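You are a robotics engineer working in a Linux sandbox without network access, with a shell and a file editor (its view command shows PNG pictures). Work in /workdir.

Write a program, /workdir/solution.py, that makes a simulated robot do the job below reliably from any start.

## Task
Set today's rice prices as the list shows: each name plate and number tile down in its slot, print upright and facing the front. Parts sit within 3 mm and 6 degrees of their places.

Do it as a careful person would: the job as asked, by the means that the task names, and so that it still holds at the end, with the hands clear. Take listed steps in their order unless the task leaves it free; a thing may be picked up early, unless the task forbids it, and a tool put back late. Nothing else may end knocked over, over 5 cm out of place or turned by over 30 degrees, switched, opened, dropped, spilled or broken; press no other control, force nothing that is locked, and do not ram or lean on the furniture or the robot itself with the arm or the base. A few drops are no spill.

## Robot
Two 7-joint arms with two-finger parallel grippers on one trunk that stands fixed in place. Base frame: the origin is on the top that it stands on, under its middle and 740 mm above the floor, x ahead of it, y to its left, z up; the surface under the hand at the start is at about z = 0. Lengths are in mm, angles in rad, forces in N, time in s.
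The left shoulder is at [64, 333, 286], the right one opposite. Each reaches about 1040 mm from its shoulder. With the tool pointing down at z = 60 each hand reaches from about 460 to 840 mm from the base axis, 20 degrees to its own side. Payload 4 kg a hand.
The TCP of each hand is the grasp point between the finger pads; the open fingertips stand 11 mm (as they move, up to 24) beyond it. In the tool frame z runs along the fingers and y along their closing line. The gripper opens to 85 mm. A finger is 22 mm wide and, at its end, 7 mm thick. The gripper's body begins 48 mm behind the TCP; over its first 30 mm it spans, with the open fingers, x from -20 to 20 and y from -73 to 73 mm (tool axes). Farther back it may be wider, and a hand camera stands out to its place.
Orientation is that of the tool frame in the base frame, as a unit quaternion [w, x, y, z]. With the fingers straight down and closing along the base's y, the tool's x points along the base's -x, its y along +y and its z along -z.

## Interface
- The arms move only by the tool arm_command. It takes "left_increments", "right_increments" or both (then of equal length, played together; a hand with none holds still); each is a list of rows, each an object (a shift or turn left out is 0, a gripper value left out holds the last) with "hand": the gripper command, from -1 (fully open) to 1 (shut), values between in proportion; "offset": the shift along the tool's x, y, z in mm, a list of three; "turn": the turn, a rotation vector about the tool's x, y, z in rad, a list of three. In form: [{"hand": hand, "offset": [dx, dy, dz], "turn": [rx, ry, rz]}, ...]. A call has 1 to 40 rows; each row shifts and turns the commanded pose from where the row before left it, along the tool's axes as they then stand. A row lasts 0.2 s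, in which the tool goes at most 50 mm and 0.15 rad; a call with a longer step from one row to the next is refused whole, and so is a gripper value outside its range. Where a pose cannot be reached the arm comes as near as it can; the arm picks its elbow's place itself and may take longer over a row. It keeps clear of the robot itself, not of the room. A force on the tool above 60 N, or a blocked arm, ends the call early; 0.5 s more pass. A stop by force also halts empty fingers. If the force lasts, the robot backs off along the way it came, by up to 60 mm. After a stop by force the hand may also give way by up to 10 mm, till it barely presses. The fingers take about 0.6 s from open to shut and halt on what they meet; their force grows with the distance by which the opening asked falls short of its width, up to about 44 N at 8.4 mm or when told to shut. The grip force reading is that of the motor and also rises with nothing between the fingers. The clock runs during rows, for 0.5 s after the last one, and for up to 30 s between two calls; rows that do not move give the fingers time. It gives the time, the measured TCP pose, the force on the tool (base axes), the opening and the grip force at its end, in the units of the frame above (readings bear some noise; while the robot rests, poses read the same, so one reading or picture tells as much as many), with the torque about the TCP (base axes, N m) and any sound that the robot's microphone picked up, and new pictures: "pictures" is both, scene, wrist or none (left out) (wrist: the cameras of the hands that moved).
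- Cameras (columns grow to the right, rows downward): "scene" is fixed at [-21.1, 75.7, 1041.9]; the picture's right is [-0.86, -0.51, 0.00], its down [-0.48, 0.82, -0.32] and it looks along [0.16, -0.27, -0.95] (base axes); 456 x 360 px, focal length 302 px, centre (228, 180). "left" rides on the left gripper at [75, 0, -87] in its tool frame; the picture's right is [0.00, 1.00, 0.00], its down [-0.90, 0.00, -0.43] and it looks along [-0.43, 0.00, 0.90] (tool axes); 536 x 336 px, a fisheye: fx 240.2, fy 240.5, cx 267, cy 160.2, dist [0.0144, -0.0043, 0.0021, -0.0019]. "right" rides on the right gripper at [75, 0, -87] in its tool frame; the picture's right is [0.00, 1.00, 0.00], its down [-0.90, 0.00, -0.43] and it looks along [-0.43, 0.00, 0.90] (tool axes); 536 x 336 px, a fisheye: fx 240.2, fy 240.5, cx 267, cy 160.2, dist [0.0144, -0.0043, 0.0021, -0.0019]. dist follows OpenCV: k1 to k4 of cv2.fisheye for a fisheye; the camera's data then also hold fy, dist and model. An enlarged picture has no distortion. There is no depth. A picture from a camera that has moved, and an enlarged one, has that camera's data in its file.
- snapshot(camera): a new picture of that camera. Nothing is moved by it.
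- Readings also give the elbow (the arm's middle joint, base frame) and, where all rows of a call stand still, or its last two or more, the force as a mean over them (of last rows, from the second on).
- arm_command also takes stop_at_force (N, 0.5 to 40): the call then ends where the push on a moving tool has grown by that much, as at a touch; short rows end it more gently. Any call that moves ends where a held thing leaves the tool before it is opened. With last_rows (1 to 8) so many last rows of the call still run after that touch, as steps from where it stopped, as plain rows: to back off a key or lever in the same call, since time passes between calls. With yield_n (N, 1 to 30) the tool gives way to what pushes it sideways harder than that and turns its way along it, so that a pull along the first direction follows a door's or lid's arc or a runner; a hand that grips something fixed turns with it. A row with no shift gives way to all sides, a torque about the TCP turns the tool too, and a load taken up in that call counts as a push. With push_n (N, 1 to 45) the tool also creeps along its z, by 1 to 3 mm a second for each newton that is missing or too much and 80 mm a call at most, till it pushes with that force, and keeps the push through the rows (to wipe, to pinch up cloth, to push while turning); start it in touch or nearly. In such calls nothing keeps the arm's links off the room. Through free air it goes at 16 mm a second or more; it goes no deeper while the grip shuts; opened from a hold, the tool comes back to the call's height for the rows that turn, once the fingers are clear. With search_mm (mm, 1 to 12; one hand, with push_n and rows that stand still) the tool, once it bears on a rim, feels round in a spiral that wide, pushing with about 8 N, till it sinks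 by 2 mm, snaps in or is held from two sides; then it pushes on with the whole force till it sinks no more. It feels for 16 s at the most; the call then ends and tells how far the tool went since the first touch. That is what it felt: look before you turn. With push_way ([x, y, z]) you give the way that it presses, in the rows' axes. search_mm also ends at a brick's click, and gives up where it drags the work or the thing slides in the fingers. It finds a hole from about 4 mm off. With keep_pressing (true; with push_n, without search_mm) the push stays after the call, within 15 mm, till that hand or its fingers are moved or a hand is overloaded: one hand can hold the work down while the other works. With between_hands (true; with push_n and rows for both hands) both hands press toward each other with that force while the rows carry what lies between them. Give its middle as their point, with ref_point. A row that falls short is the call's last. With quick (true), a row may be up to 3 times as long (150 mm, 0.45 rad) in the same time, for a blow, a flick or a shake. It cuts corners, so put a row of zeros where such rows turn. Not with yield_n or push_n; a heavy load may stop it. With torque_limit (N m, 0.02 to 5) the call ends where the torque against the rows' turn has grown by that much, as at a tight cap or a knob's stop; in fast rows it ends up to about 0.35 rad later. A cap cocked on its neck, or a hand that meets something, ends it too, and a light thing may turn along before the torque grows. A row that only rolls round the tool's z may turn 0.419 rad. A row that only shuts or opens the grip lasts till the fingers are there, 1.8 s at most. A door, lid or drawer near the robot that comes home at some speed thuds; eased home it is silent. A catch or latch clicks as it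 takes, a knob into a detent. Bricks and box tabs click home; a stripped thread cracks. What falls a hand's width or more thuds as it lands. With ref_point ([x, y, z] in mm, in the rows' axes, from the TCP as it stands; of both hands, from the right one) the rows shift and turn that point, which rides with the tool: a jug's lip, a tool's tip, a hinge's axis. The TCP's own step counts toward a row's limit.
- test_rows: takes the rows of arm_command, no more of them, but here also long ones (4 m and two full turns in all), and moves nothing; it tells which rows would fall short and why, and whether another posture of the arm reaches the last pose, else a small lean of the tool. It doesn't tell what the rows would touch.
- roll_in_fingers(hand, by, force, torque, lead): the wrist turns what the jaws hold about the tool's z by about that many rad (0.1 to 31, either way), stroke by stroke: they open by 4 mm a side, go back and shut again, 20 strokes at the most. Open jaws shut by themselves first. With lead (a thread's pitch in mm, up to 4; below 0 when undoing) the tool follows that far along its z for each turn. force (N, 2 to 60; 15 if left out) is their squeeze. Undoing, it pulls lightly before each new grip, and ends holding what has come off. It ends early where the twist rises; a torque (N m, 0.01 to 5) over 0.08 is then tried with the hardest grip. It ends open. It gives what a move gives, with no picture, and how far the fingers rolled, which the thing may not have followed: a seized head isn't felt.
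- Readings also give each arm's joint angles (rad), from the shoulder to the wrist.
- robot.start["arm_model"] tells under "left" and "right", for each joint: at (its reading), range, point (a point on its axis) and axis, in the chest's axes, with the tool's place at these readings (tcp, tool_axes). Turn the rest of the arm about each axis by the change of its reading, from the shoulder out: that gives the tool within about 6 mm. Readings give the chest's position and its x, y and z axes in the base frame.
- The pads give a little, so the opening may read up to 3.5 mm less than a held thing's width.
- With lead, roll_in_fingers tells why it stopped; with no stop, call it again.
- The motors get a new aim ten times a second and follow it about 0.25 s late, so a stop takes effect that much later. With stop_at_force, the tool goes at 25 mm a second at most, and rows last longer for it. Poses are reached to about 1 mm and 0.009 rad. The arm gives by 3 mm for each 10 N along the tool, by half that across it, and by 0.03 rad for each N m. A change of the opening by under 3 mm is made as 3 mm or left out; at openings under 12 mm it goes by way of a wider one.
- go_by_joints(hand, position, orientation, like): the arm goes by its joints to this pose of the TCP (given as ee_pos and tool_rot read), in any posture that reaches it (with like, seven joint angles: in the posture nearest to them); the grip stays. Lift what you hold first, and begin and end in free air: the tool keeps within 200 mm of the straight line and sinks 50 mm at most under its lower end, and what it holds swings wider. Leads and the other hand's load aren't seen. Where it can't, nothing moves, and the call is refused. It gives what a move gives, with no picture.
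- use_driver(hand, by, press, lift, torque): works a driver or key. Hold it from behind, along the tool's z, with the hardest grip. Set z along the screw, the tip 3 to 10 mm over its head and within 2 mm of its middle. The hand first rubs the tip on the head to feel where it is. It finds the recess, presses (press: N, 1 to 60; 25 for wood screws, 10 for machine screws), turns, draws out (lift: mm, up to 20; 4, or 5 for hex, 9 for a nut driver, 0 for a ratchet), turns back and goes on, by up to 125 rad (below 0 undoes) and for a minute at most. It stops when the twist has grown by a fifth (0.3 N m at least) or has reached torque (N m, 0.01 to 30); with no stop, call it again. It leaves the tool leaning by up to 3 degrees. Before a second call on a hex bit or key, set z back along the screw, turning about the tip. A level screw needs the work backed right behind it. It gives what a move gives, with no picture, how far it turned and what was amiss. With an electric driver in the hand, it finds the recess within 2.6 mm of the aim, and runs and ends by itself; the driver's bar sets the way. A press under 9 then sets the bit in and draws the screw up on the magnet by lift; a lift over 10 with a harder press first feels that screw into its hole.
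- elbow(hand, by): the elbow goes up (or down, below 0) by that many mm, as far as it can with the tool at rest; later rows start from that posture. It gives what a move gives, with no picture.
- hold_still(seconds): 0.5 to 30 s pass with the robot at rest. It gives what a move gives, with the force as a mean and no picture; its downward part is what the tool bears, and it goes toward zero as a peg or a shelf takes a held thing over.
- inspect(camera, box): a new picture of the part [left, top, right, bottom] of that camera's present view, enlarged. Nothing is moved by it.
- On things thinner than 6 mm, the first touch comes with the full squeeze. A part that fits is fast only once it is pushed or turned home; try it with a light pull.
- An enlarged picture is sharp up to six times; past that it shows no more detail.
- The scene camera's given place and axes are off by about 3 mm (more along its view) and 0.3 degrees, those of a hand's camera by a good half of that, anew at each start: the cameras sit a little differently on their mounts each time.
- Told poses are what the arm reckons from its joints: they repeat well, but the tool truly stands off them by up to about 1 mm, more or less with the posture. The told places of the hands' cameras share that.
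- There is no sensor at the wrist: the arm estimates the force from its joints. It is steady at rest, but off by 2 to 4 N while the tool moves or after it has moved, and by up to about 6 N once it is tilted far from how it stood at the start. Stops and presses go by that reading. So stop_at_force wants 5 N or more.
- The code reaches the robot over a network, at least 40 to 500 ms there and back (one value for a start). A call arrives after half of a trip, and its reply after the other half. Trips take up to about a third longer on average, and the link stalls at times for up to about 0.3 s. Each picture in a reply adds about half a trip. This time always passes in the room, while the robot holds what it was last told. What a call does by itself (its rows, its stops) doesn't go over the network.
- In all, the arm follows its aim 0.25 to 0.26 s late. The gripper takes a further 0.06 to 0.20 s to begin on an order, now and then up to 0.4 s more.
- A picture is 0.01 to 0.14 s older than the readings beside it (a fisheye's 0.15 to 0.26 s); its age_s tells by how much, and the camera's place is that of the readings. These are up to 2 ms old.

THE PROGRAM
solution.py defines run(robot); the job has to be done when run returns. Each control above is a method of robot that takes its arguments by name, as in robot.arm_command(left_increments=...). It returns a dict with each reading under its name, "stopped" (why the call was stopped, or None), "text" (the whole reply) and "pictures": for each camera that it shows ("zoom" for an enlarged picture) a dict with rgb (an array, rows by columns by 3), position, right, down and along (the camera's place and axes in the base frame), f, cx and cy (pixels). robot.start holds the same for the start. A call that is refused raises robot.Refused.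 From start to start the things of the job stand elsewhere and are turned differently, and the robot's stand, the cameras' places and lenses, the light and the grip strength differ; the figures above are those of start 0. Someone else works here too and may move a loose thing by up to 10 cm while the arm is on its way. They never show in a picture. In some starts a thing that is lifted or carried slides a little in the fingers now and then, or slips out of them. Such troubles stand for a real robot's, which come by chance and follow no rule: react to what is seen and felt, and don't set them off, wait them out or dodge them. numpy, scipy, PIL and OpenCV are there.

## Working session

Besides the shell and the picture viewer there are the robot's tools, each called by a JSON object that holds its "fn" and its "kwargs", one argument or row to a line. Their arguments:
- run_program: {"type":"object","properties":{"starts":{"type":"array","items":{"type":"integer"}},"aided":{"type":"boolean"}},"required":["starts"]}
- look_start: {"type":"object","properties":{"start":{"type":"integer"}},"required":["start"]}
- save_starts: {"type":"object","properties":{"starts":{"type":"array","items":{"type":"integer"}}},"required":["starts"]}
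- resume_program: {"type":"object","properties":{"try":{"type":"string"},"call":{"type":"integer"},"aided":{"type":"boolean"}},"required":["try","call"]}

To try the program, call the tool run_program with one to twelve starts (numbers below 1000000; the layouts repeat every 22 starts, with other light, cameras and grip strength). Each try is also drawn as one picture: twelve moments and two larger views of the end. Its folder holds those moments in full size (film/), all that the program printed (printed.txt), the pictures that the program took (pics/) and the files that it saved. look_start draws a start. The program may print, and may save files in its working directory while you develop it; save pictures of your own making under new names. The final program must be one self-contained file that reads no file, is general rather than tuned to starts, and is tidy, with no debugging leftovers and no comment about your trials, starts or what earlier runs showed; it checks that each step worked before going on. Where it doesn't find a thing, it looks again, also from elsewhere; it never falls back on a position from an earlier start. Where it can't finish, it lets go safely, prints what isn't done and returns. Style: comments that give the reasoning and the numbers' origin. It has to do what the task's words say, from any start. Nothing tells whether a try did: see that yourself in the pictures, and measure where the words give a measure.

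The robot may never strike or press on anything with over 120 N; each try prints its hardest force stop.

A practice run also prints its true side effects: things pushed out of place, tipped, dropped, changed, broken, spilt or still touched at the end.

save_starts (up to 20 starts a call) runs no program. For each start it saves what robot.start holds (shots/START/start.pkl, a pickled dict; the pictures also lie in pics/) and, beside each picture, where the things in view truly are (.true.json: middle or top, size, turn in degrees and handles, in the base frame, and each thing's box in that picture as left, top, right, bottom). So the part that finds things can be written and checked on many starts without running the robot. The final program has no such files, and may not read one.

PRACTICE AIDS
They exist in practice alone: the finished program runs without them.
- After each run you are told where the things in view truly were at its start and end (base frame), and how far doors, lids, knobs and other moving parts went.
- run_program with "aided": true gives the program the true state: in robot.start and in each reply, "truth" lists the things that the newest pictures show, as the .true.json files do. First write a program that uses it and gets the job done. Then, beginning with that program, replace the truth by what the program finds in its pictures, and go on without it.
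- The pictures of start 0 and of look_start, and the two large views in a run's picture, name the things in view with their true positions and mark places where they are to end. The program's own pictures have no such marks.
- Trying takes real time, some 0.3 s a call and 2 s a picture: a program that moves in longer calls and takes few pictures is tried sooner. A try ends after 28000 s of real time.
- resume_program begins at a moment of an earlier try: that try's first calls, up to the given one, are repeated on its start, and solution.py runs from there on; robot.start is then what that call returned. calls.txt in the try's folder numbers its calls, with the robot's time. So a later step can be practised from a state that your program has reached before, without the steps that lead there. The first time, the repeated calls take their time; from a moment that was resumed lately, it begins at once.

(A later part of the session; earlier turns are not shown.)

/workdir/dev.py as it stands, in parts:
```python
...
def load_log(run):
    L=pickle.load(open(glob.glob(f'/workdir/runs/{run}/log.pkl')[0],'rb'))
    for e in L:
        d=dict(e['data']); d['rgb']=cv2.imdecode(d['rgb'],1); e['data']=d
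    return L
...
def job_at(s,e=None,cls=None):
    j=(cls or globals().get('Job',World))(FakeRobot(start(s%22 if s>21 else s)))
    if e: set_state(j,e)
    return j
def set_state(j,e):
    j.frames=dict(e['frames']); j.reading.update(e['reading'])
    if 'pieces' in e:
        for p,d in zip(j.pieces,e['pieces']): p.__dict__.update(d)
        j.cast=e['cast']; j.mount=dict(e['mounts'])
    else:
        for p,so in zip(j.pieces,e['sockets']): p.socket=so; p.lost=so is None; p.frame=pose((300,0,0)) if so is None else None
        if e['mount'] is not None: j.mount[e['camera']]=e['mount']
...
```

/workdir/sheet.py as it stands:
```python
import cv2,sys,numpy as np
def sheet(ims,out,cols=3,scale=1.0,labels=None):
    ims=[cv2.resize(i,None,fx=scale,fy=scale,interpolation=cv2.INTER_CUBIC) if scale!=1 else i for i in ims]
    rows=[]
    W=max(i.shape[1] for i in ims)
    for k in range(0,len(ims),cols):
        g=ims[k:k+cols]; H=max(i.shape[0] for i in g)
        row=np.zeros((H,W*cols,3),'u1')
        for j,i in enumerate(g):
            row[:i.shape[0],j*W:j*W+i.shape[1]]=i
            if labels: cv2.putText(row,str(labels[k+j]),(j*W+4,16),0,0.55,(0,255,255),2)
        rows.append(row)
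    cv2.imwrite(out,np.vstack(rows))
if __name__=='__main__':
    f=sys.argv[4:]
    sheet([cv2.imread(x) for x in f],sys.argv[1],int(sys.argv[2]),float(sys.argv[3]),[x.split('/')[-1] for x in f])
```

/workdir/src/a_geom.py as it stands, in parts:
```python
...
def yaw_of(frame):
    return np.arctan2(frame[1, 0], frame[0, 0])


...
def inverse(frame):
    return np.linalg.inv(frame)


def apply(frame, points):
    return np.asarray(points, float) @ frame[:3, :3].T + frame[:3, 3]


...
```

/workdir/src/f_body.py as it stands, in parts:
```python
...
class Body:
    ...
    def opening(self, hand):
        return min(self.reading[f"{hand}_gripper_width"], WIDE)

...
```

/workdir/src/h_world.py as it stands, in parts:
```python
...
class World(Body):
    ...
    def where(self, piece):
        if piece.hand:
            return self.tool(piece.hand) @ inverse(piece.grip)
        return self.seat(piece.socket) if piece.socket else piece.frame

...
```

{"fn": "run_program", "kwargs": {
  "starts": [1,2],
  "aided": true
}}

```text
start 1: the program ran to its end; ended at 594 s after 304 calls; force stops 0; side effects: none; picture: runs/012_start1/film.png
truly, at the start (base frame, mm): red rice plate middle [228.0, 151.0, 48.0], turned -78.0 degrees; white rice plate middle [173.0, 140.0, 48.0], turned -78.0 degrees; brown rice plate middle [253.0, 34.0, 48.0], turned -78.0 degrees; sticky rice plate middle [198.0, 22.0, 48.0], turned -78.0 degrees; number five tile middle [480.0, -429.0, 48.0], turned -88.0 degrees; number two tile middle [430.0, -430.0, 48.0], turned -88.0 degrees; number four tile middle [381.0, -432.0, 48.0], turned -88.0 degrees; number four tile middle [483.0, -499.0, 48.0], turned -88.0 degrees; number eight tile middle [433.0, -500.0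, 48.0], turned -88.0 degrees; number seven tile middle [383.0, -502.0, 48.0], turned -88.0 degrees; number six tile middle [485.0, -569.0, 48.0], turned -88.0 degrees; number six tile middle [385.0, -572.0, 48.0], turned -88.0 degrees; rice price list middle [638.0, -238.0, 173.0], turned -87.0 degrees; right clip middle [595.0, 36.0, 53.0], turned to -0.0 degrees (shut 0.0, open 100.0); box lid middle [602.0, 134.0, 67.0], turned -94.0 degrees; number three tile middle [435.0, -570.0, 48.0], turned -88.0 degrees
truly, at the end (base frame, mm): red rice plate middle [388.0, -160.0, 122.0], turned -86.0 degrees; white rice plate middle [342.0, -163.0, 98.0], turned -86.0 degrees; brown rice plate middle [296.0, -166.0, 74.0], turned -86.0 degrees; sticky rice plate middle [250.0, -169.0, 50.0], turned -86.0 degrees; number five tile middle [348.0, -255.0, 98.0], turned -86.0 degrees; number two tile middle [260.0, -315.0, 50.0], turned -86.0 degrees; number four tile middle [352.0, -310.0, 98.0], turned -86.0 degrees; number four tile middle [306.0, -313.0, 74.0], turned -85.0 degrees; number eight tile middle [398.0, -306.0, 122.0], turned -86.0 degrees; number seven tile middle [256.0, -262.0, 50.0], turned -86.0 degrees; number six tile middle [302.0, -258.0, 74.0], turned -86.0 degrees; number six tile middle [394.0, -252.0, 122.0], turned -86.0 degrees; number three tile middle [434.0, -570.0, 48.0], turned -88.0 degrees; flour carton middle [524.0, 366.0, 45.0], turned -87.0 degrees; digit holder middle [432.0, -500.0, 15.0], turned -88.0 degrees
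truly, parts that move: right clip turns from 0 (shut) to 100 (open) degrees: -0 at the start, -0 to -0 on the way, -0 at the end
solution.py:2057: RuntimeWarning: invalid value encountered in arccos
  return f"| true {t['name']} {apply(inverse(F),t['centre']).round(1)} tilt {t['tilt']}/{np.degrees(np.arccos(F[2,2])):.0f}" if t else ''
   reply arm_command stopped in row 3 (right hand): it sank and bears again, or is held from two sides; the commanded pose is now the measured one ['the right t
plate from seat 3: it is not seen to stand right
[569s c297 p56] LOCATED ('board', 9) against [ 0. 36. 11. 33.] | true red rice plate [-0.2  0.  -0.1] tilt 0/0
END undone [] cpu 48 clock 594.3

start 2: the program ran to its end; ended at 3213 s after 1325 calls; force stops 1, the hardest at 67 N; side effects: none; picture: runs/012_start2/film.png
truly, at the start (base frame, mm): red rice plate middle [387.0, 629.0, 48.0], turned -97.0 degrees; white rice plate middle [331.0, 636.0, 48.0], turned -97.0 degrees; brown rice plate middle [371.0, 510.0, 48.0], turned -97.0 degrees; sticky rice plate middle [316.0, 517.0, 48.0], turned -97.0 degrees; number five tile middle [223.0, 91.0, 48.0], turned -82.0 degrees; number two tile middle [174.0, 84.0, 48.0], turned -82.0 degrees; number four tile middle [124.0, 77.0, 48.0], turned -82.0 degrees; number four tile middle [233.0, 22.0, 48.0], turned -82.0 degrees; number eight tile middle [184.0, 15.0, 48.0], turned -82.0 degrees; number seven tile middle [135.0, 7.0, 48.0], turned -82.0 degrees; number six tile middle [244.0, -47.0, 48.0], turned -82.0 degrees; number six tile middle [145.0, -62.0, 48.0], turned -82.0 degrees; rice price list middle [522.0, 166.0, 173.0], turned -93.0 degrees; plate holder middle [351.0, 573.0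, 15.0], turned -97.0 degrees; number three tile middle [194.0, -55.0, 48.0], turned -82.0 degrees; right clip middle [591.0, 481.0, 53.0], turned to -0.0 degrees (shut 0.0, open 100.0)
truly, at the end (base frame, mm): red rice plate middle [353.0, 325.0, 122.0], turned -96.0 degrees; white rice plate middle [307.0, 329.0, 98.0], turned -96.0 degrees; brown rice plate middle [262.0, 334.0, 74.0], turned -96.0 degrees; sticky rice plate middle [216.0, 339.0, 50.0], turned -96.0 degrees; number five tile middle [296.0, 238.0, 98.0], turned -96.0 degrees; number two tile middle [201.0, 193.0, 50.0], turned -97.0 degrees; number four tile middle [294.0, 182.0, 98.0], turned -96.0 degrees; number four tile middle [312.0, 53.0, 4.0], turned -129.0 degrees; number eight tile middle [338.0, 178.0, 122.0], turned -96.0 degrees; number seven tile middle [206.0, 247.0, 50.0], turned -96.0 degrees; number six tile middle [252.0, 241.0, 74.0], turned -96.0 degrees; number six tile middle [145.0, -60.0, 48.0], turned -82.0 degrees; salt carton middle [459.0, -319.0, 45.0], turned -95.0 degrees; plate holder middle [351.0, 573.0, 15.0], turned -97.0 degrees
truly, parts that move: right clip turns from 0 (shut) to 100 (open) degrees: -0 at the start, -0 to -0 on the way, -0 at the end; left clip turns from 0 (shut) to 100 (open) degrees: -0 at the start, -0 to -0 on the way, -0 at the end
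 67/67
   reply arm_command stopped in row 3 (left hand): it sank and bears again, or is held from two sides; the commanded pose is now the measured one ['the left too
[2510s c1043 p145] TROUBLE tile from seat 3: it did not go into the socket
[2530s c1051 p146] TROUBLE tile from seat 3: it cannot be made out in the fingers
[2561s c1064 p147] TROUBLE tile from seat 3: it cannot be made out in the fingers
[2587s c1075 p148] TROUBLE tile from seat 3: it cannot be made out in the fingers
[2614s c1086 p149] TROUBLE tile from seat 3: it cannot be made out in the fingers
[2647s c1098 p150]   gauged ['right'] against [  0. 810. 804. 810.] | true number six tile [-0.3  0.1 -0.4] tilt 49/50
[2691s c1110 p151] TROUBLE tile from seat 3: it did not go into the socket
[2711s c1118 p152] TROUBLE tile from seat 3: it cannot be made out in the fingers
[2743s c1132 p153] TROUBLE tile from seat 3: it cannot be made out in the fingers
[2775s c1146 p154] TROUBLE tile from seat 3: it cannot be made out in the fingers
[2807s c1160 p155] TROUBLE tile from seat 3: it cannot be made out in the fingers
[2840s c1174 p156]   gauged ['right'] against [  0. 909. 903. 909.] | true number six tile [-1.   0.2 -0.4] tilt 50/50
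[2887s c1189 p157] TROUBLE tile from seat 3: it did not go into the socket
[2904s c1196 p158] TROUBLE tile from seat 3: it cannot be made out in the fingers
[2920s c1203 p158] TROUBLE tile from seat 3: go_by_joints was refused: it found no way there; nothing moved
[2938s c1211 p159] TROUBLE tile from seat 3: it cannot be made out in the fingers
[2971s c1225 p160]   gauged ['right'] against [   0. 1008. 1002. 1008.] | true number six tile [ 0.  -0.2  0.1] tilt 50/50
   reply arm_command stopped in row 3 (left hand): it sank and bears again, or is held from two sides; the commanded pose is now the measured one ['the left too
[3008s c1238 p161] TROUBLE tile from seat 3: it did not go into the socket
[3028s c1246 p162]   gauged ['right'] against [   0. 1107. 1101. 1107.] | true number six tile [-0.3  0.1  0.5] tilt 51/51
[3114s c1286 p172] LOCATED None against [ 0. 49.  7. 35.] | true number eight tile [-1.1  0.3 -0. ] tilt 73/73
plate from seat 2: it is not seen to stand right
tile from seat 2: it is not seen to stand right
tile from seat 4: it is not seen to stand right
tile from seat 7: it is not seen to stand right
tile from seat 1: it is not seen to stand right
plate from seat 3: it is not seen to stand right
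END undone [0, 1, 2, 5, 7, 8, 9, 10] cpu 344 clock 3213.4
```

```bash
cd /workdir && cut -c1-230 runs/012_start1/out.txt | grep -v "^   reply" | head -150
```

```text
[88s c44 p11] survey [('list', array([ 641.73, -236.84,    0.04,  -87.68])), ('board', array([ 322.67, -220.69,    0.12,  -86.17])), ('tile', array([ 433.18, -500.32,   -0.5 ,  -88.24])), ('plate', array([213.75,  86.7 ,  -0.22, -
[88s c44 p11] mounts ['[ 0.8 -1.2  4.8] [ 0.1 -0.  -0. ]', '[-0.4 -0.3 -4.5] [-0.  0. -0.]']
[88s c44 p11] --- take plate from seat 2 left cost 1.4 grip at [ 0.  0. 20.] way [ 0.  0. -1.] closing [-0. -1.  0.]
[101s c50 p12] measure ('plate', 1) moved [-0.8 -0.3  0.5] [0.  0.  0.2] support 0.49
[101s c50 p12]   top 0.01 | true sticky rice plate [ 0.8 -0.6 -0.2] tilt 0/nan
[105s c52 p12]   feel short 1.2 [0.4 0.3 1.1] [ 0.3 -0.2  0.1] f [-0.2, 1.0, 1.5] None
[109s c54 p12] put ('board', 0) left
[113s c57 p13] measure ('board', 0) moved [-0.3  0.8  0.4] [-0.  -0.   0.2] support 0.83
[119s c61 p13]   feel short 2.8 [ 0.3  0.5 -2.8] [ 0.  -0.   0.4] f [-0.8, 2.4, 6.9] None
[119s c61 p13]   insert True at [-0.49 -0.3  -0.25]
[123s c64 p14]   top 0.03 | true sticky rice plate [ 0.2 -0.7 -0.5] tilt 0/0
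[123s c64 p14] --- take tile from seat 2 right cost 5.0 grip at [-2.  0. 20.] way [ 0.34  0.   -0.94] closing [0. 1. 0.]
[145s c71 p15] measure ('tile', 1) moved [ 0.1 -1.   0.3] [ 0.   0.  -0.2] support 0.59
[145s c71 p15]   top 0.05 | true number seven tile [0.2 0.8 0.2] tilt 0/nan
[150s c74 p15]   feel short 0.9 [0.5 0.7 0.3] [ 0.3  0.1 -0.5] f [1.2, 0.0, 0.4] None
[154s c76 p15] put ('board', 1) right
[159s c80 p16] measure ('board', 1) moved [ 0.4 -0.9 -0.5] [ 0.   0.  -0.2] support 0.75
[165s c84 p16]   feel short 2.7 [-1.2 -0.2 -2.5] [-0.1 -0.3 -0.1] f [1.3, -0.8, 1.4] stopped in row 8 (right hand): the force on the tool changed by as much as was asked; the commanded pose now lies on the row's line, as far along
[165s c84 p16]   insert True at [-0.2  -0.24 -0.27]
[169s c87 p17]   top 0.06 | true number seven tile [ 0.2 -0.1 -0. ] tilt 0/0
[169s c87 p17] --- take tile from seat 4 left cost 4.2 grip at [-3.  0. 19.] way [ 0.5  -0.   -0.87] closing [-0. -1.  0.]
[191s c95 p18] measure ('tile', 3) moved [0.1 1.2 0.5] [0.  0.  0.3] support 0.65
[191s c95 p18]   top 0.05 | true number two tile [-0.6 -1.  -0.3] tilt 0/0
[195s c97 p18]   feel short 0.5 [-0.1 -0.3  0.4] [-0.2 -0.  -0.1] f [0.4, 2.1, 2.1] None
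[198s c99 p18] put ('board', 2) left
[203s c102 p19] measure ('board', 2) moved [-0.2  0.9  0.4] [0.  0.  0.2] support 0.85
[210s c106 p19]   feel short 2.9 [ 1.4 -0.2 -2.6] [-0.3  0.1 -0.1] f [-0.1, 0.5, 4.7] None
[210s c106 p19]   insert True at [ 0.17  0.13 -0.08]
[213s c109 p20]   top 0.11 | true number two tile [-0.6 -0.8 -0.4] tilt 0/nan
[213s c109 p20] --- take plate from seat 4 left cost 0.8 grip at [ 0.  0. 20.] way [ 0.  0. -1.] closing [0. 1. 0.]
[223s c113 p21] measure ('plate', 3) moved [ 0.2 -0.3  0.2] [ 0.   0.  -0.1] support 0.71
[223s c113 p21]   top 0.04 | true brown rice plate [ 0.2  0.1 -0.5] tilt 0/0
[227s c115 p21]   feel short 0.8 [-0.4  0.7 -0.1] [-0.  -0.  -0.1] f [0.8, 1.3, 1.1] None
[230s c117 p21] put ('board', 3) left
[234s c120 p22] measure ('board', 3) moved [-0.5 -0.5  0.1] [0.  0.  0.1] support 0.79
[238s c122 p22]   feel short 3.0 [-0.6  0.1 -2.9] [-0.2 -0.   0.1] f [0.9, 0.1, 3.5] None
[238s c122 p22]   insert True at [ 0.09 -0.57 -0.1 ]
[242s c125 p23]   top 0.03 | true brown rice plate [ 0.7 -0.  -0.5] tilt 0/0
[242s c125 p23] --- take tile from seat 9 right cost 2.7 grip at [-1.  0. 20.] way [ 0.17 -0.   -0.98] closing [-0. -1.  0.]
[258s c131 p24] measure ('tile', 8) moved [-0.7 -0.4 -0.4] [ 0.   0.  -0.4] support 0.68
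[258s c131 p24]   top 0.02 | true number six tile [0.5 0.1 0.2] tilt 0/0
[264s c135 p24]   feel short 0.8 [-0.3  0.2 -0.7] [-0.2 -0.  -0.3] f [2.1, 2.8, 1.2] None
[268s c137 p24] put ('board', 4) right
[272s c140 p25] measure ('board', 4) moved [ 0.6 -0.  -0.6] [ 0.   0.  -0.2] support 0.83
[278s c144 p25]   feel short 2.9 [ 0.3  0.3 -2.9] [-0.3  0.2 -0.1] f [1.2, 1.1, 1.6] stopped in row 8 (right hand): the force on the tool changed by as much as was asked; the commanded pose now lies on the row's line, as far along
[278s c144 p25]   insert True at [-0.27  0.22 -0.08]
[282s c147 p26]   top 0.03 | true number six tile [-0.6 -0.4  0.1] tilt 0/0
[282s c147 p26] --- take tile from seat 8 right cost 2.6 grip at [-1.  0. 20.] way [ 0.17 -0.   -0.98] closing [-0. -1.  0.]
[288s c150 p27] measure ('tile', 7) moved [ 0.1 -0.5  0.1] [0.  0.  0.1] support 0.66
[288s c150 p27]   top 0.02 | true number four tile [0.4 0.5 0.1] tilt 0/0
[293s c153 p27]   feel short 0.2 [0.1 0.  0.2] [ 0.  -0.4  0.1] f [2.4, -0.9, -1.0] None
[297s c155 p27] put ('board', 5) right
[300s c158 p28] measure ('board', 5) moved [-0.2  0.   0. ] [0. 0. 0.] support 0.79
[304s c160 p28]   feel short 12.2 [  2.6  -0.2 -11.9] [ 0.1 -0.   0.1] f [2.3, 0.9, -0.8] stopped in row 7 (right hand): the force on the tool changed by as much as was asked; the commanded pose now lies on the row's line, as far 
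[322s c161 p28]   insert True at [-0.11 -0.42 -0.3 ]
[326s c164 p29]   top 0.04 | true number four tile [ 0.7 -0.2  0.1] tilt 0/0
[326s c164 p29] --- take plate from seat 1 right cost 0.7 grip at [ 0.  0. 20.] way [ 0.  0. -1.] closing [-0. -1.  0.]
[331s c167 p30] measure ('plate', 0) moved [ 0.7 -0.1 -0.7] [ 0.   0.  -0.2] support 0.61
[331s c167 p30]   top 0.0 | true white rice plate [-0.6 -0.4  0.2] tilt 0/0
[337s c171 p30]   feel short 1.1 [0.7 0.8 0.3] [ 0.  -0.2 -0. ] f [1.2, 1.0, 0.7] None
[340s c173 p30] put ('board', 6) right
[344s c176 p31] measure ('board', 6) moved [ 0.  -0.2 -0.1] [ 0.  0. -0.] support 0.76
[350s c180 p31]   feel short 3.1 [-0.3  0.  -3.1] [ 0.  -0.2 -0.1] f [-0.1, -0.8, 4.5] None
[350s c180 p31]   insert True at [-0.02  0.27  0.05]
[353s c183 p32]   top 0.03 | true white rice plate [0.5 0.1 0.2] tilt 0/0
[353s c183 p32] --- take tile from seat 7 right cost 0.7 grip at [ 0.  0. 20.] way [ 0.  0. -1.] closing [0. 1. 0.]
[366s c186 p33] measure ('tile', 6) moved [ 0.5 -0.5 -0.2] [ 0.  0. -0.] support 0.63
[366s c186 p33]   top 0.02 | true number five tile [-0.1 -0.1  0.2] tilt 0/0
[372s c190 p33]   feel short 0.6 [-0.5  0.1  0.3] [ 0.1 -0.2  0.1] f [1.0, 0.1, -1.1] None
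[376s c192 p33] put ('board', 7) right
[378s c195 p34] measure ('board', 7) moved [ 0.3 -0.1  0.1] [ 0.  0. -0.] support 0.81
[384s c198 p34]   feel short 3.1 [ 0.1 -0.  -3.1] [-0.1 -0.1 -0. ] f [0.8, 2.2, 0.9] stopped in row 8 (right hand): the force on the tool changed by as much as was asked; the commanded pose now lies on the row's line, as far along
[384s c198 p34]   insert True at [-0.01  0.07  0.11]
[387s c201 p35]   top 0.03 | true number five tile [-0.6 -0.   0. ] tilt 0/0
[387s c201 p35] --- take tile from seat 1 right cost 0.7 grip at [ 0.  0. 20.] way [ 0.  0. -1.] closing [0. 1. 0.]
[391s c204 p36] measure ('tile', 0) moved [0.1 0.2 0.1] [0.  0.  0.1] support 0.49
[391s c204 p36]   top 0.05 | true number four tile [-0.1 -0.2  0.2] tilt 0/0
[395s c206 p36]   feel short 0.5 [ 0.1 -0.2 -0.5] [-0.  -0.   0.2] f [2.3, 0.7, 1.0] None
[398s c208 p36] put ('board', 8) right
[400s c211 p37] measure ('board', 8) moved [ 0.   0.2 -0. ] [ 0.  0. -0.] support 0.82
[404s c213 p37]   feel short 12.4 [  1.    0.3 -12.4] [-0.2  0.2  0.1] f [0.9, 1.0, 0.5] stopped in row 7 (right hand): the force on the tool changed by as much as was asked; the commanded pose now lies on the row's line, as far a
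[408s c214 p37]   insert True at [ 0.17 -0.39  0.07]
[412s c217 p38]   top 0.06 | true number four tile [0.5 0.1 0. ] tilt 0/0
[412s c217 p38] --- take plate from seat 3 right cost 0.7 grip at [ 0.  0. 20.] way [ 0.  0. -1.] closing [0. 1. 0.]
[417s c220 p39] measure ('plate', 2) moved [ 0.2 -0.4 -0. ] [ 0.  0. -0.] support 0.64
[417s c220 p39]   top 0.02 | true red rice plate [-0.4  0.   0.2] tilt 0/0
[422s c222 p39]   feel short 0.6 [-0.3 -0.3 -0.4] [ 0.  -0.2 -0.2] f [2.0, 1.7, -0.6] None
[424s c224 p39] put ('board', 9) right
[428s c227 p40] measure ('board', 9) moved [-0.  -0.5 -0.3] [0.  0.  0.1] support 0.70
[434s c230 p40]   feel short 3.1 [-0.5  0.2 -3.1] [ 0.  -0.2 -0.4] f [0.6, 0.3, 2.8] stopped in row 8 (right hand): the force on the tool changed by as much as was asked; the commanded pose now lies on the row's line, as far along
[434s c230 p40]   insert True at [ 0.2  -0.45  0.06]
[437s c233 p41]   top 0.04 | true red rice plate [0.3 0.5 0.3] tilt 0/0
[437s c233 p41] --- take tile from seat 3 right cost 0.8 grip at [ 0.  0. 20.] way [ 0.  0. -1.] closing [-0. -1.  0.]
[445s c236 p42] measure ('tile', 2) moved [-0.6  0.3 -0.1] [0.  0.  0.1] support 0.54
[445s c236 p42]   top 0.0 | true number six tile [0.5 0.2 0.3] tilt 0/0
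[449s c238 p42]   feel short 0.1 [ 0.1 -0.  -0.1] [-0.   0.5  0.2] f [1.6, 0.9, -1.1] None
[452s c240 p42] put ('board', 10) right
[457s c243 p43] measure ('board', 10) moved [-0.6  0.5  0.2] [0. 0. 0.] support 0.74
[463s c247 p43]   feel short 2.9 [ 0.   0.2 -2.9] [0.2 0.2 0.4] f [1.2, 0.0, 0.1] stopped in row 8 (right hand): the force on the tool changed by as much as was asked; the commanded pose now lies on the row's line, as far along as
[463s c247 p43]   insert True at [-0.25 -0.02 -0.08]
[466s c250 p44]   top 0.01 | true number six tile [ 0.1 -0.1  0.1] tilt 0/0
[466s c250 p44] --- take tile from seat 5 right cost 0.6 grip at [ 0.  0. 20.] way [ 0.  0. -1.] closing [0. 1. 0.]
[479s c253 p45] measure ('tile', 4) moved [ 0.3 -0.5 -0.1] [ 0.  0. -0.] support 0.62
[479s c253 p45]   top 0.06 | true number eight tile [-0.4 -0.   0.4] tilt 0/0
[485s c257 p45]   feel short 1.0 [-0.5 -0.6  0.6] [-0.1  0.1 -0.2] f [0.9, 1.3, 0.7] None
[488s c259 p45] put ('board', 11) right
[492s c262 p46] measure ('board', 11) moved [ 0.4 -0.2 -0. ] [ 0.   0.  -0.1] support 0.76
[496s c265 p46]   feel short 2.6 [ 0.2  0.2 -2.6] [-0.2 -0.   0.1] f [-0.8, 0.8, 6.3] None
[496s c265 p46]   insert True at [ 0.16  0.2  -0.38]
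[500s c268 p47]   top 0.04 | true number eight tile [-0.2  0.5  0.1] tilt 0/0
[500s c268 p47] check
[505s c271 p48]   fit 0.92 [ 0.3  0.1 -0.1] [-0.1  0.9 -0.1] | true sticky rice plate [-0.4 -0.3  0.2] tilt 0/1
[505s c271 p48]   fit 0.81 [ 2.4  0.1 -2.9] [-0.1 -3.8 -0.5] | true number seven tile [-2.  -0.5  3.2] tilt 0/4
[505s c271 p48]   fit 0.75 [-1.3 -0.   1.8] [-0.2  0.4 -0.2] | true number two tile [ 0.6  0.1 -1.7] tilt 0/0
[505s c271 p48]   fit 0.70 [ 0.6 -0.1  0.8] [0.3 1.  0.4] | true brown rice plate [-0.6  0.  -0.7] tilt 0/1
[505s c271 p48]   fit 0.39 [-0.2 -0.4  0.1] [-0.1 -1.4 -0.4] | true number six tile [-0.6  0.1  0. ] tilt 0/1
[505s c271 p48]   fit 0.64 [ 0.2 -0.1  0.5] [ 0.2 -0.2  0.1] | true number four tile [ 0.1  0.1 -0.4] tilt 0/0
[505s c271 p48]   fit 0.60 [ 0.4 -0.   0.7] [0.4 0.6 0.4] | true white rice plate [-0.3  0.  -0.5] tilt 0/1
[505s c271 p48]   fit 0.68 [-0.6 -0.3  0.6] [ 0.1  0.2 -0.2] | true number five tile [-0.1  0.2 -0.5] tilt 0/0
[505s c271 p48]   fit 0.55 [-0.  -0.3  0.5] [ 0.2  0.2 -0.4] | true number four tile [ 0.4  0.5 -0.4] tilt 0/0
[505s c271 p48]   fit 0.71 [ 0.3 -0.1 -0.1] [0.2 0.3 0.5] | true red rice plate [-0.1  0.2  0.2] tilt 0/0
[505s c271 p48]   fit 0.75 [-0.5 -0.2 -0. ] [ 0.1 -0.3 -0.2] | true number six tile [-0.2  0.1  0.2] tilt 0/0
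[505s c271 p48]   fit 0.57 [-0.4 -0.5  0.2] [ 0.3 -0.1 -0.3] | true number eight tile [-0.1  0.8 -0.1] tilt 0/0
[514s c274 p49]   fit 0.94 [ 0.4 -0.6  1.3] [ 0.2  0.  -0.4] | true sticky rice plate [-0.6 -0.  -1.4] tilt 0/0
[514s c274 p49]   fit 0.75 [ 0.2 -0.5  0.1] [ 0.2 -0.4 -0.5] | true number seven tile [-0.2 -0.3 -0.2] tilt 0/0
[514s c274 p49]   fit 0.81 [-1.3 -0.1  1. ] [ 0.   0.  -0.3] | true number two tile [ 0.5 -0.  -1.1] tilt 0/0
[514s c274 p49]   fit 0.74 [ 0.2 -0.3  0.3] [ 0.5 -0.3 -0.2] | true red rice plate [-0.3  0.  -0.4] tilt 0/1
[514s c274 p49]   fit 0.43 [-0.6 -0.2 -0.2] [ 0.   0.3 -0.2] | true number six tile [-0.3 -0.2  0.1] tilt 0/0
[520s c277 p50]   fit 0.70 [-0.2 -0.2  0. ] [ 0.4 -0.3 -0.2] | true red rice plate [-0.   0.3 -0.1] tilt 0/1
plate from seat 3: it is not seen to stand right
[520s c277 p50] SEARCH from [ 387.99 -160.21  122.06]
[569s c297 p56]   best_pose near [ 392.99 -197.21  123.  ] n 3: 0.82 at [ 388.07 -158.9   122.38] up [-0.    0.01  1.  ] | true red rice plate [ 1.1 -0.2 -0.4] tilt 0/0
[569s c297 p56] LOCATED ('board', 9) against [ 0. 36. 11. 33.] | true red rice plate [-0.2  0.  -0.1] tilt 0/0
[569s c297 p56] check
[584s c301 p57]   fit 0.88 [ 0.8 -0.4  1.1] [ 0.1  0.3 -0.2] | true sticky rice plate [-0.7  0.1 -1.5] tilt 0/0
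[584s c301 p57]   fit 0.80 [ 0.3 -0.5 -0.4] [ 0.1  0.3 -0.3] | true number seven tile [-0.  -0.5  0.1] tilt 0/0
[584s c301 p57]   fit 0.82 [-1.2 -0.4  1.9] [ 0.1  0.  -0.1] | true number two tile [ 0.6 -0.3 -2.2] tilt 0/0
[584s c301 p57]   fit 0.60 [ 0.6 -0.5  0.9] [0.4 1.  0.6] | true brown rice plate [-0.3  0.3 -1.3] tilt 0/1
[584s c301 p57]   fit 0.39 [-0.1 -0.3  1.5] [ 0.1  0.3 -0.2] | true number six tile [-0.4 -0.5 -1.8] tilt 0/0
[584s c301 p57]   fit 0.64 [ 0.4 -0.2  0.3] [ 0.4 -0.3  0.1] | true number four tile [ 0.2 -0.4 -0.6] tilt 0/1
[584s c301 p57]   fit 0.63 [ 0.3 -0.4  1. ] [0.6 0.5 0.5] | true white rice plate [ 0.3  0.2 -1.4] tilt 0/1
[584s c301 p57]   fit 0.71 [-0.6 -0.5  0.7] [ 0.4  0.3 -0.2] | true number five tile [ 0.4 -0.2 -1.1] tilt 0/0
[584s c301 p57]   fit 0.64 [ 0.1 -0.4  0.7] [ 0.5 -0.  -0.5] | true number four tile [ 0.8 -0.1 -1. ] tilt 0/0
[584s c301 p57]   fit 0.76 [ 0.2 -0.3  0.7] [0.9 0.5 0.7] | true red rice plate [ 0.7  0.3 -1. ] tilt 0/1
[584s c301 p57]   fit 0.76 [-0.5 -0.7  0.6] [ 0.6 -0.1 -0.3] | true number six tile [ 0.5  0.1 -0.9] tilt 0/1
[584s c301 p57]   fit 0.59 [-0.3 -0.4  0.3] [ 0.4  0.3 -0.4] | true number eight tile [ 0.5  0.  -0.7] tilt 0/0
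END undone [] cpu 48 clock 594.3
```

```bash
cd /workdir && cut -c1-200 runs/012_start2/out.txt | grep -v "^   reply" | grep -v "  top \|measure (" | sed 's/stopped in row \([0-9]*\).*/STOP/' | sed -n 1,110p
```

```text
[94s c47 p11] survey [('list', array([519.15, 164.42,  -0.91, -93.18])), ('board', array([277.78, 275.88,  -0.09, -96.35])), ('tile', array([184.18,  13.44,  -0.17, -81.59])), ('plate', array([351.17,
[94s c47 p11] mounts ['[ 0.2  0.1 -1.4] [-0.   0.1  0. ]', '[1.4 1.4 0.6] [-0.   0.1  0. ]']
[94s c47 p11] --- take plate from seat 2 right cost 5.7 grip at [ 4.  0. 18.] way [-0.64  0.   -0.77] closing [0. 1. 0.]
[126s c58 p12]   feel short 0.6 [-0.1  0.5 -0.3] [ 0.2  0.  -0.1] f [-0.4, -0.4, -0.3] None
[129s c60 p12] put ('board', 0) right
[141s c66 p13]   feel short 2.4 [ 1.8 -0.1 -1.6] [ 0.2  0.1 -0.2] f [0.7, -2.2, 4.6] None
[141s c66 p13]   insert True at [-0.06  0.37 -0.65]
[144s c69 p14] --- take tile from seat 2 right cost 4.8 grip at [ 0.  0. 36.] way [ 0.  0. -1.] closing [0. 1. 0.]
[163s c77 p15]   feel short 0.6 [-0.6 -0.1 -0.1] [ 0.3 -0.1 -0.1] f [1.7, 1.3, -1.3] None
[166s c79 p15] put ('board', 1) right
[175s c84 p16]   feel short 12.2 [  0.1   0.3 -12.2] [ 0.1  0.2 -0. ] f [0.4, 0.2, -0.2] STOP
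[179s c85 p16]   insert True at [-1.13  0.05  0.31]
[182s c88 p17] --- take tile from seat 4 right cost 0.7 grip at [ 0.  0. 20.] way [ 0.  0. -1.] closing [0. 1. 0.]
[190s c93 p18]   feel short 0.5 [-0.3  0.3 -0.2] [-0. -0. -0.] f [0.9, -0.9, -0.3] None
[193s c95 p18] put ('board', 2) right
[203s c102 p19]   feel short 7.0 [ 0.5 -0.5 -7. ] [0.1 0.1 0.3] f [0.2, 0.9, 0.1] STOP
[203s c102 p19]   insert True at [-0.41  0.55  3.95]
[207s c105 p20] --- take plate from seat 4 right cost 4.8 grip at [ 4.  0. 18.] way [-0.64  0.   -0.77] closing [0. 1. 0.]
[225s c111 p21]   feel short 0.9 [-0.1 -0.8  0.3] [ 0.1 -0.1 -0.3] f [1.6, -1.4, 1.3] None
[228s c113 p21] put ('board', 3) right
[239s c118 p22]   feel short 2.8 [ 2.1 -0.2 -2. ] [ 0.2 -0.2 -0.1] f [0.0, -3.3, 4.6] None
[239s c118 p22]   insert True at [-0.12  0.34 -0.18]
[242s c121 p23] --- take tile from seat 9 right cost 1.0 grip at [ 0.  0. 20.] way [ 0.  0. -1.] closing [0. 1. 0.]
[259s c129 p24]   feel short 0.6 [ 0.2 -0.2  0.5] [0.1 0.1 0.1] f [1.1, -0.4, -0.9] None
[262s c131 p24] put ('board', 4) right
[271s c136 p25]   feel short 11.6 [  0.4  -0.2 -11.6] [-0.1  0.3 -0. ] f [2.4, -0.5, -0.2] STOP
[289s c137 p25]   insert True at [-0.13 -1.39  0.16]
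[294s c141 p26] --- take tile from seat 8 right cost 0.7 grip at [ 0.  0. 20.] way [ 0.  0. -1.] closing [0. 1. 0.]
[302s c146 p27]   feel short 0.9 [-0.1 -0.5  0.8] [-0.1  0.2  0. ] f [0.9, -0.2, 0.2] None
[306s c148 p27] put ('board', 5) right
[309s c149 p27]    CALL go_by_joints: it slipped out of the fingers
[309s c149 p27] TROUBLE tile from seat 8: it slipped out of the fingers
tile from seat 8: it slipped out of the fingers
[309s c149 p27] SEARCH from [242.66  70.47 136.65]
[365s c171 p33]   best_pose near [303.66  61.47  11.  ] n 3: 0.67 at [314.51  58.85   4.7 ] up [0. 1. 0.] | true number four tile [ 0.2 -0.7  0.5] tilt 90/90
[365s c171 p33] LOCATED None against [ 0. 54.  0. 54.] | true number four tile [0.2 0.5 0.5] tilt 90/90
[365s c171 p33] --- take tile from seat 8 right cost 11.7 grip at [ 0. 20. -0.] way [ 0. -1.  0.] closing [1. 0. 0.]
[390s c176 p34]   fit 0.41 [ 0.4  0.9 -0.2] [ 1.4 -0.   0. ] | true number four tile [-0.2 -0.4  0.7] tilt 90/91
[395s c178 p34]   feel short 0.4 [-0.3 -0.2 -0. ] [-0.3 -0.1  0.2] f [-0.5, -1.5, -0.4] None
[398s c180 p34] SHOW
[428s c192 p35]   fit 0.19 [ 0.1 -3.2 -2.5] [-19.1   0.4  -0.1] | true number four tile [0.2 4.  0.6] tilt 30/34
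[428s c192 p35] TROUBLE tile from seat 8: it cannot be made out in the fingers
tile from seat 8: it cannot be made out in the fingers
[428s c192 p35] SHOW
[466s c205 p36]   fit 0.51 [-1.1 -2.6 -6.8] [-0.6  0.2  0.7] | true number four tile [0.1 0.5 0.1] tilt 89/89
[466s c205 p36]   gauged ['left'] against [ 0. 72. 14. 72.] | true number four tile [-0.9  0.5  0.1] tilt 89/89
[466s c205 p36] HAND OVER
[501s c218 p38]   fit 0.44 [ 0.3 -0.2 -2.4] [ 0.1 -0.2  0. ] | true number four tile [-0.3  0.6  0.8] tilt 44/44
[501s c218 p38]   gauged ('left', 'right') against [  0. 171. 113. 171.] | true number four tile [-0.   0.6  0.8] tilt 44/44
[508s c222 p38]   feel short 0.5 [0.2 0.3 0.4] [-0.  -0.4 -0.1] f [0.4, -1.1, 0.4] None
[513s c226 p39]   fit 0.54 [0.3 0.6 1.6] [ 0.4 -0.6  0.1] | true number four tile [-0.9 -0.5 -0.5] tilt 44/45
[513s c226 p39]   gauged ['right'] against [  0. 171. 113. 171.] | true number four tile [-0.9  0.1 -0.5] tilt 44/44
[513s c226 p39] put ('board', 5) left
[520s c229 p39]    CALL go_by_joints: go_by_joints was refused: it found no way there; nothing moved
[520s c229 p39] TROUBLE tile from seat 8: go_by_joints was refused: it found no way there; nothing moved
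tile from seat 8: go_by_joints was refused: it found no way there; nothing moved
[520s c229 p39] put ('board', 5) left
[520s c230 p39]    CALL go_by_joints: go_by_joints was refused: it found no way there; nothing moved
[520s c230 p39] TROUBLE tile from seat 8: go_by_joints was refused: it found no way there; nothing moved
tile from seat 8: go_by_joints was refused: it found no way there; nothing moved
[520s c230 p39] put ('board', 5) left
[520s c231 p39]    CALL go_by_joints: go_by_joints was refused: it found no way there; nothing moved
[520s c231 p39] TROUBLE tile from seat 8: go_by_joints was refused: it found no way there; nothing moved
tile from seat 8: go_by_joints was refused: it found no way there; nothing moved
[520s c231 p39] put ('board', 5) left
[520s c232 p39]    CALL go_by_joints: go_by_joints was refused: it found no way there; nothing moved
[520s c232 p39] TROUBLE tile from seat 8: go_by_joints was refused: it found no way there; nothing moved
tile from seat 8: go_by_joints was refused: it found no way there; nothing moved
[520s c232 p39] put ('board', 5) left
[520s c233 p39]    CALL go_by_joints: go_by_joints was refused: it found no way there; nothing moved
[520s c233 p39] TROUBLE tile from seat 8: go_by_joints was refused: it found no way there; nothing moved
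tile from seat 8: go_by_joints was refused: it found no way there; nothing moved
[520s c233 p39] put ('board', 5) left
[520s c234 p39]    CALL go_by_joints: go_by_joints was refused: it found no way there; nothing moved
[520s c234 p39] TROUBLE tile from seat 8: go_by_joints was refused: it found no way there; nothing moved
tile from seat 8: go_by_joints was refused: it found no way there; nothing moved
[520s c234 p39] put ('board', 5) left
[520s c235 p39]    CALL go_by_joints: go_by_joints was refused: it found no way there; nothing moved
[520s c235 p39] TROUBLE tile from seat 8: go_by_joints was refused: it found no way there; nothing moved
tile from seat 8: go_by_joints was refused: it found no way there; nothing moved
[520s c235 p39] put ('board', 5) left
[520s c236 p39]    CALL go_by_joints: go_by_joints was refused: it found no way there; nothing moved
[520s c236 p39] TROUBLE tile from seat 8: go_by_joints was refused: it found no way there; nothing moved
tile from seat 8: go_by_joints was refused: it found no way there; nothing moved
[520s c236 p39] put ('board', 5) left
[520s c237 p39]    CALL go_by_joints: go_by_joints was refused: it found no way there; nothing moved
[520s c237 p39] TROUBLE tile from seat 8: go_by_joints was refused: it found no way there; nothing moved
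tile from seat 8: go_by_joints was refused: it found no way there; nothing moved
[520s c237 p39] put ('board', 5) left
[520s c238 p39]    CALL go_by_joints: go_by_joints was refused: it found no way there; nothing moved
[520s c238 p39] TROUBLE tile from seat 8: go_by_joints was refused: it found no way there; nothing moved
tile from seat 8: go_by_joints was refused: it found no way there; nothing moved
[520s c238 p39] put ('board', 5) left
[520s c239 p39]    CALL go_by_joints: go_by_joints was refused: it found no way there; nothing moved
[520s c239 p39] TROUBLE tile from seat 8: go_by_joints was refused: it found no way there; nothing moved
tile from seat 8: go_by_joints was refused: it found no way there; nothing moved
[520s c239 p39] put ('board', 5) left
[520s c240 p39]    CALL go_by_joints: go_by_joints was refused: it found no way there; nothing moved
[520s c240 p39] TROUBLE tile from seat 8: go_by_joints was refused: it found no way there; nothing moved
tile from seat 8: go_by_joints was refused: it found no way there; nothing moved
[520s c240 p39] put ('board', 5) left
[520s c241 p39]    CALL go_by_joints: go_by_joints was refused: it found no way there; nothing moved
[520s c241 p39] TROUBLE tile from seat 8: go_by_joints was refused: it found no way there; nothing moved
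tile from seat 8: go_by_joints was refused: it found no way there; nothing moved
[520s c241 p39] put ('board', 5) left
[520s c242 p39]    CALL go_by_joints: go_by_joints was refused: it found no way there; nothing moved
[520s c242 p39] TROUBLE tile from seat 8: go_by_joints was refused: it found no way there; nothing moved
tile from seat 8: go_by_joints was refused: it found no way there; nothing moved
[520s c242 p39] put ('board', 5) left
[520s c243 p39]    CALL go_by_joints: go_by_joints was refused: it found no way there; nothing moved
```

```bash
cd /workdir && grep "^   reply" runs/012_start1/out.txt | cut -c1-420 | sort | uniq -c | sort -rn | head -8; cat > t31.py <<'E'
from dev import *
run=sys.argv[1]; s=int(run.split('start')[1]); L=load_log(run); j=job_at(s)
for i,e in enumerate(L):
    set_state(j,e)
    for q in j.pieces:
        if q.hand and e['truth']:
            F=j.where(q); T=[t for t in e['truth'] if 'rice plate' in t['name'] or 'tile' in t['name']]
            if not T: continue
            t=min(T,key=lambda t:np.linalg.norm(np.array(t['centre'])-F[:3,3]))
            print(i,e['stage'],q.hand,t['name'],apply(inverse(F),t['centre']).round(1),'tilt',t['tilt'],'yaw',round(t['yaw']-np.degrees(yaw_of(F)),1),'w',j.opening(q.hand))
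E
OMP_NUM_THREADS=1 python3 t31.py 012_start1
```

```text
      1    reply arm_command stopped in row 3 (right hand): it sank and bears again, or is held from two sides; the commanded pose is now the measured one ['the right tool went since the first touch: [-0.2, -1.2, -9.2]', 'stopped in row 3 (right hand): it sank and bears again, or is held from two sides; the commanded pose is now the measured one']
      1    reply arm_command None ['the right tool went since the first touch: [-0.3, 0.1, -0.2]']
13 measure left sticky rice plate [ 0.1 -0.3 -0.8] tilt 1 yaw -0.1 w 6.7
16 measure right number seven tile [-0.5 -0.5  0.2] tilt 0 yaw 0.3 w 6.7
19 measure left number two tile [-0.5 -0.3 -0.3] tilt 0 yaw -0.0 w 6.7
22 measure left brown rice plate [ 0.5 -0.1 -0.2] tilt 0 yaw 0.0 w 6.7
25 measure right number six tile [ 0.3  0.4 -0.2] tilt 0 yaw 0.1 w 6.7
28 measure right number four tile [ 0.8 -0.1 -0.1] tilt 0 yaw 0.1 w 6.7
31 measure right white rice plate [ 0.7 -0.1  0.3] tilt 0 yaw -0.1 w 6.7
34 measure right number five tile [-0.6 -0.1 -0.2] tilt 0 yaw 0.1 w 6.7
37 measure right number four tile [ 0.  -0.3  0.3] tilt 0 yaw 0.3 w 6.7
40 measure right red rice plate [-1.  -0.1  0.2] tilt 0 yaw 0.3 w 6.7
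43 measure right number six tile [ 0.4 -0.2 -0.1] tilt 1 yaw 0.1 w 6.7
46 measure right number eight tile [-0.5  0.2  0.7] tilt 0 yaw 0.3 w 6.7
```

```bash
cd /workdir && cut -c1-170 runs/012_start2/out.txt | grep -v "^   reply" | grep -v "  top \|measure (\|^tile from\|refused\|\] put" | sed 's/stopped in row \([0-9]*\).*/STOP/' | sed -n '42,110p'; grep "^   reply" runs/012_start2/out.txt | cut -c1-260 | grep -v "sank and\|since the first" | head
```

```text
[508s c222 p38]   feel short 0.5 [0.2 0.3 0.4] [-0.  -0.4 -0.1] f [0.4, -1.1, 0.4] None
[513s c226 p39]   fit 0.54 [0.3 0.6 1.6] [ 0.4 -0.6  0.1] | true number four tile [-0.9 -0.5 -0.5] tilt 44/45
[513s c226 p39]   gauged ['right'] against [  0. 171. 113. 171.] | true number four tile [-0.9  0.1 -0.5] tilt 44/44
[537s c248 p39]   feel short 22.3 [  0.   12.7 -18.4] [0.1 0.1 0. ] f [-0.4, -1.1, 4.0] STOP
[540s c250 p39] --- take plate from seat 1 left cost 1.9 grip at [-1.  0. 20.] way [ 0.17 -0.   -0.98] closing [-0. -1.  0.]
[554s c256 p40]   feel short 0.5 [-0.5 -0.  -0.1] [-0.1  0.  -0.1] f [-0.4, 0.5, 1.9] None
[558s c258 p40]    CALL arm_command: it slipped out of the fingers
[559s c259 p40] TROUBLE plate from seat 1: it slipped out of the fingers
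plate from seat 1: it slipped out of the fingers
[559s c259 p40] SEARCH from [331.49 636.18 120.75]
[610s c279 p46]   best_pose near [336.49 648.18  39.  ] n 3: 0.80 at [330.63 635.46  47.64] up [0. 0. 1.] | true white rice plate [0.4 0.4 0.4] tilt 0/0
[610s c279 p46] LOCATED ('plate', 0) against [ 0. 54. 24. 52.] | true white rice plate [ 1.5 -0.2  0.2] tilt 0/0
[610s c279 p46] --- take plate from seat 1 left cost 1.9 grip at [-1.  0. 20.] way [ 0.17 -0.   -0.98] closing [-0. -1.  0.]
[637s c286 p47]   feel short 0.8 [ 0.5 -0.3  0.6] [-0.2 -0.1  0. ] f [-0.8, -1.9, 1.2] None
[651s c295 p48]   feel short 3.1 [ 0.3  0.1 -3.1] [-0.1 -0.   0.3] f [-1.5, 0.1, 4.6] STOP
[651s c295 p48]   insert True at [-0.12  0.25  0.12]
[654s c298 p49] --- take tile from seat 7 right cost 1.4 grip at [ 0.  0. 20.] way [ 0.  0. -1.] closing [0. 1. 0.]
[674s c307 p50]   feel short 1.2 [-0.9 -0.3  0.8] [-0.1 -0.3  0.2] f [1.5, -0.7, -1.6] None
[686s c314 p51]   feel short 5.6 [ 0.4  0.2 -5.6] [-0.  -0.   0.1] f [0.8, -2.4, -0.3] STOP
[686s c314 p51]   insert True at [0.22 0.34 2.62]
[689s c317 p52] --- take tile from seat 1 right cost 1.0 grip at [ 0.  0. 20.] way [ 0.  0. -1.] closing [0. 1. 0.]
[699s c322 p53]   feel short 0.4 [ 0.  -0.1 -0.4] [ 0.  -0.2  0.1] f [0.8, -0.1, -0.1] None
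[710s c329 p54]   feel short 3.2 [ 0.4 -0.  -3.2] [-0. -0. -0.] f [1.2, -0.6, 5.0] None
[710s c329 p54]   insert True at [0.04 0.44 0.21]
[714s c332 p55] --- take plate from seat 3 left cost 1.4 grip at [ 0.  0. 20.] way [ 0.  0. -1.] closing [-0. -1.  0.]
[728s c340 p56]   feel short 0.5 [-0.5  0.1 -0.1] [0.4 0.1 0.3] f [-1.3, -1.2, 1.2] None
[743s c349 p57]   feel short 3.3 [-0.2  0.3 -3.2] [0.  0.2 0.1] f [-0.8, -0.8, 4.6] STOP
[743s c349 p57]   insert True at [-0.26  0.21  0.24]
[746s c352 p58] --- take tile from seat 3 left cost 1.2 grip at [ 1. -0. 20.] way [-0.17  0.   -0.98] closing [-0. -1.  0.]
[758s c357 p59]   feel short 0.6 [ 0.4  0.2 -0.3] [-0.2 -0.3  0. ] f [-2.1, -1.3, 3.6] None
[772s c366 p60]   feel short 2.8 [-0.5 -0.1 -2.7] [ 0.  -0.2 -0.1] f [-0.6, 0.5, 11.2] None
[772s c366 p60]   insert True at [ 0.1  -0.03 -0.22]
[776s c369 p61] --- take tile from seat 5 left cost 1.0 grip at [ 0.  0. 20.] way [ 0.  0. -1.] closing [-0. -1.  0.]
[786s c375 p62]   feel short 1.1 [0.5 0.5 0.9] [-0.   0.   0.2] f [0.4, 0.4, 3.0] None
[800s c384 p63]   feel short 2.9 [ 0.1 -0.2 -2.8] [ 0.1 -0.1  0.3] f [-1.0, 1.3, 10.0] None
[800s c384 p63]   insert True at [ 0.22 -0.1  -0.16]
[804s c387 p64] check
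[809s c390 p65]   fit 0.67 [ 1.3 -0.1  1.2] [-0.1 -0.1  0.1] | true sticky rice plate [-2.3  0.3 -1.1] tilt 0/0
[809s c390 p65]   fit 0.70 [-0.3 -0.5  1.5] [0.1 0.8 0.4] | true number seven tile [-1.1  0.2 -1.5] tilt 0/1
[809s c390 p65]   fit 0.86 [-0.7 -0.7  1.8] [ 0.3  0.2 -0.2] | true number two tile [-0.5  1.1 -1.7] tilt 0/0
[809s c390 p65]   fit 0.42 [ 0.7 -0.   0.4] [-0.1 -0.   0.2] | true brown rice plate [-1.5  0.5 -0.3] tilt 0/0
[809s c390 p65]   fit 0.39 [ 0.5 -0.1 -0.1] [0.1 0.7 0.2] | true number six tile [-0.8  0.2  0.2] tilt 0/1
[809s c390 p65]   fit 0.51 [ 0.6 -0.2 -0.1] [0.4 0.4 0.3] | true white rice plate [-1.  -0.   0.2] tilt 0/1
[809s c390 p65]   fit 0.67 [-0.3 -0.4  0.3] [0.3 0.1 0.3] | true number five tile [-0.7  0.7 -0.2] tilt 0/0
[809s c390 p65]   fit 0.46 [-0.1 -0.1  0.4] [-0.  -2.2 -0. ] | true number four tile [-1.6 -0.1 -0.3] tilt 0/2
[809s c390 p65]   fit 0.46 [ 0.6 -0.  -0.5] [ 0.1  0.2 -0. ] | true red rice plate [-0.8  0.   0.6] tilt 0/0
[809s c390 p65]   fit 0.40 [0.5 0.  9.8] [-0.   0.8  0.1] | true number six tile [-0.1  0.7 -9.7] tilt 0/1
[809s c390 p65]   fit 0.31 [ 0.5 -0.1  2.5] [-0.2 -0.3  0. ] | true number eight tile [-1.   0.3 -2.4] tilt 0/0
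[817s c393 p66]   fit 0.64 [-1.  -0.3  0.8] [ 0.2 -0.1 -0.4] | true number four tile [-0.4 -0.3 -0.9] tilt 0/0
[817s c393 p66]   fit 0.65 [ 0.6 -0.1 -0. ] [ 0.1 -0.7 -0.2] | true number six tile [-0.2  0.3 -0. ] tilt 0/1
[817s c393 p66]   fit 0.68 [ 0.2 -0.6  0.6] [ 0.5 -0.2 -0.6] | true number eight tile [-0.5  0.3 -0.6] tilt 0/0
[823s c396 p67]   fit 0.31 [ 0.8 -0.  -0.5] [0.1 0.7 0.1] | true number six tile [-0.4  0.8  0.7] tilt 0/1
[823s c396 p67] SEARCH from [330.14   4.09  21.98]
[871s c416 p73]   best_pose near [328.14   9.09  11.  ] n 3: 0.74 at [330.44   6.63   3.69] up [0.01 1.   0.02] | true number four tile [-0.6  0.3 -0.6] tilt 90/89
[871s c416 p73] LOCATED None against [ 0. 54.  0. 54.] | true number four tile [-0.6  0.5 -0.6] tilt 90/90
[871s c416 p73] --- take tile from seat 8 left cost 11.7 grip at [ 0. 20. -0.] way [ 0. -1.  0.] closing [1. 0. 0.]
[909s c424 p74]   fit 0.51 [-1.   0.9 -0.4] [ 3.4  0.2 -0.2] | true number four tile [ 0.5 -0.5 -0.2] tilt 90/93
[915s c427 p74]   feel short 0.9 [ 0.7  0.5 -0.1] [0.1 0.1 0.2] f [-1.5, -2.5, 3.2] None
[918s c429 p74] SHOW
[946s c441 p75]   fit 0.00 [-0.4 -0.8  0.5] [-3.4  0.1  0.1] | true number four tile [ 0.8  0.9 -1.4] tilt 150/149
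[946s c441 p75] TROUBLE tile from seat 8: it cannot be made out in the fingers
[946s c441 p75] SHOW
[976s c454 p76]   fit 0.00 [-0.5 -1.   0.5] [-3.4  0.1  0.1] | true number four tile [ 0.9  1.2 -1.4] tilt 150/149
[976s c454 p76] TROUBLE tile from seat 8: it cannot be made out in the fingers
[976s c454 p76] SHOW
[1000s c463 p76] SHOW
[1000s c464 p76] SHOW
[1000s c465 p76] SHOW
[1000s c466 p76] SHOW
   reply arm_command stopped in row 7 (left hand): the force on the tool passed its limit at 67 N (the readings are from after the stop); the commanded pose is now the measured one ['stops so far: 1, the hardest at 67 N', 'stopped in row 7 (left hand): the for
   reply go_by_joints None ['stops so far: 1, the hardest at 67 N']
   reply go_by_joints None ['stops so far: 1, the hardest at 67 N']
   reply hold_still None ['stops so far: 1, the hardest at 67 N']
   reply arm_command None ['stops so far: 1, the hardest at 67 N']
   reply arm_command None ['stops so far: 1, the hardest at 67 N']
   reply arm_command None ['stops so far: 1, the hardest at 67 N']
   reply arm_command None ['stops so far: 1, the hardest at 67 N']
   reply arm_command None ['stops so far: 1, the hardest at 67 N']
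   reply arm_command None ['stops so far: 1, the hardest at 67 N']
```

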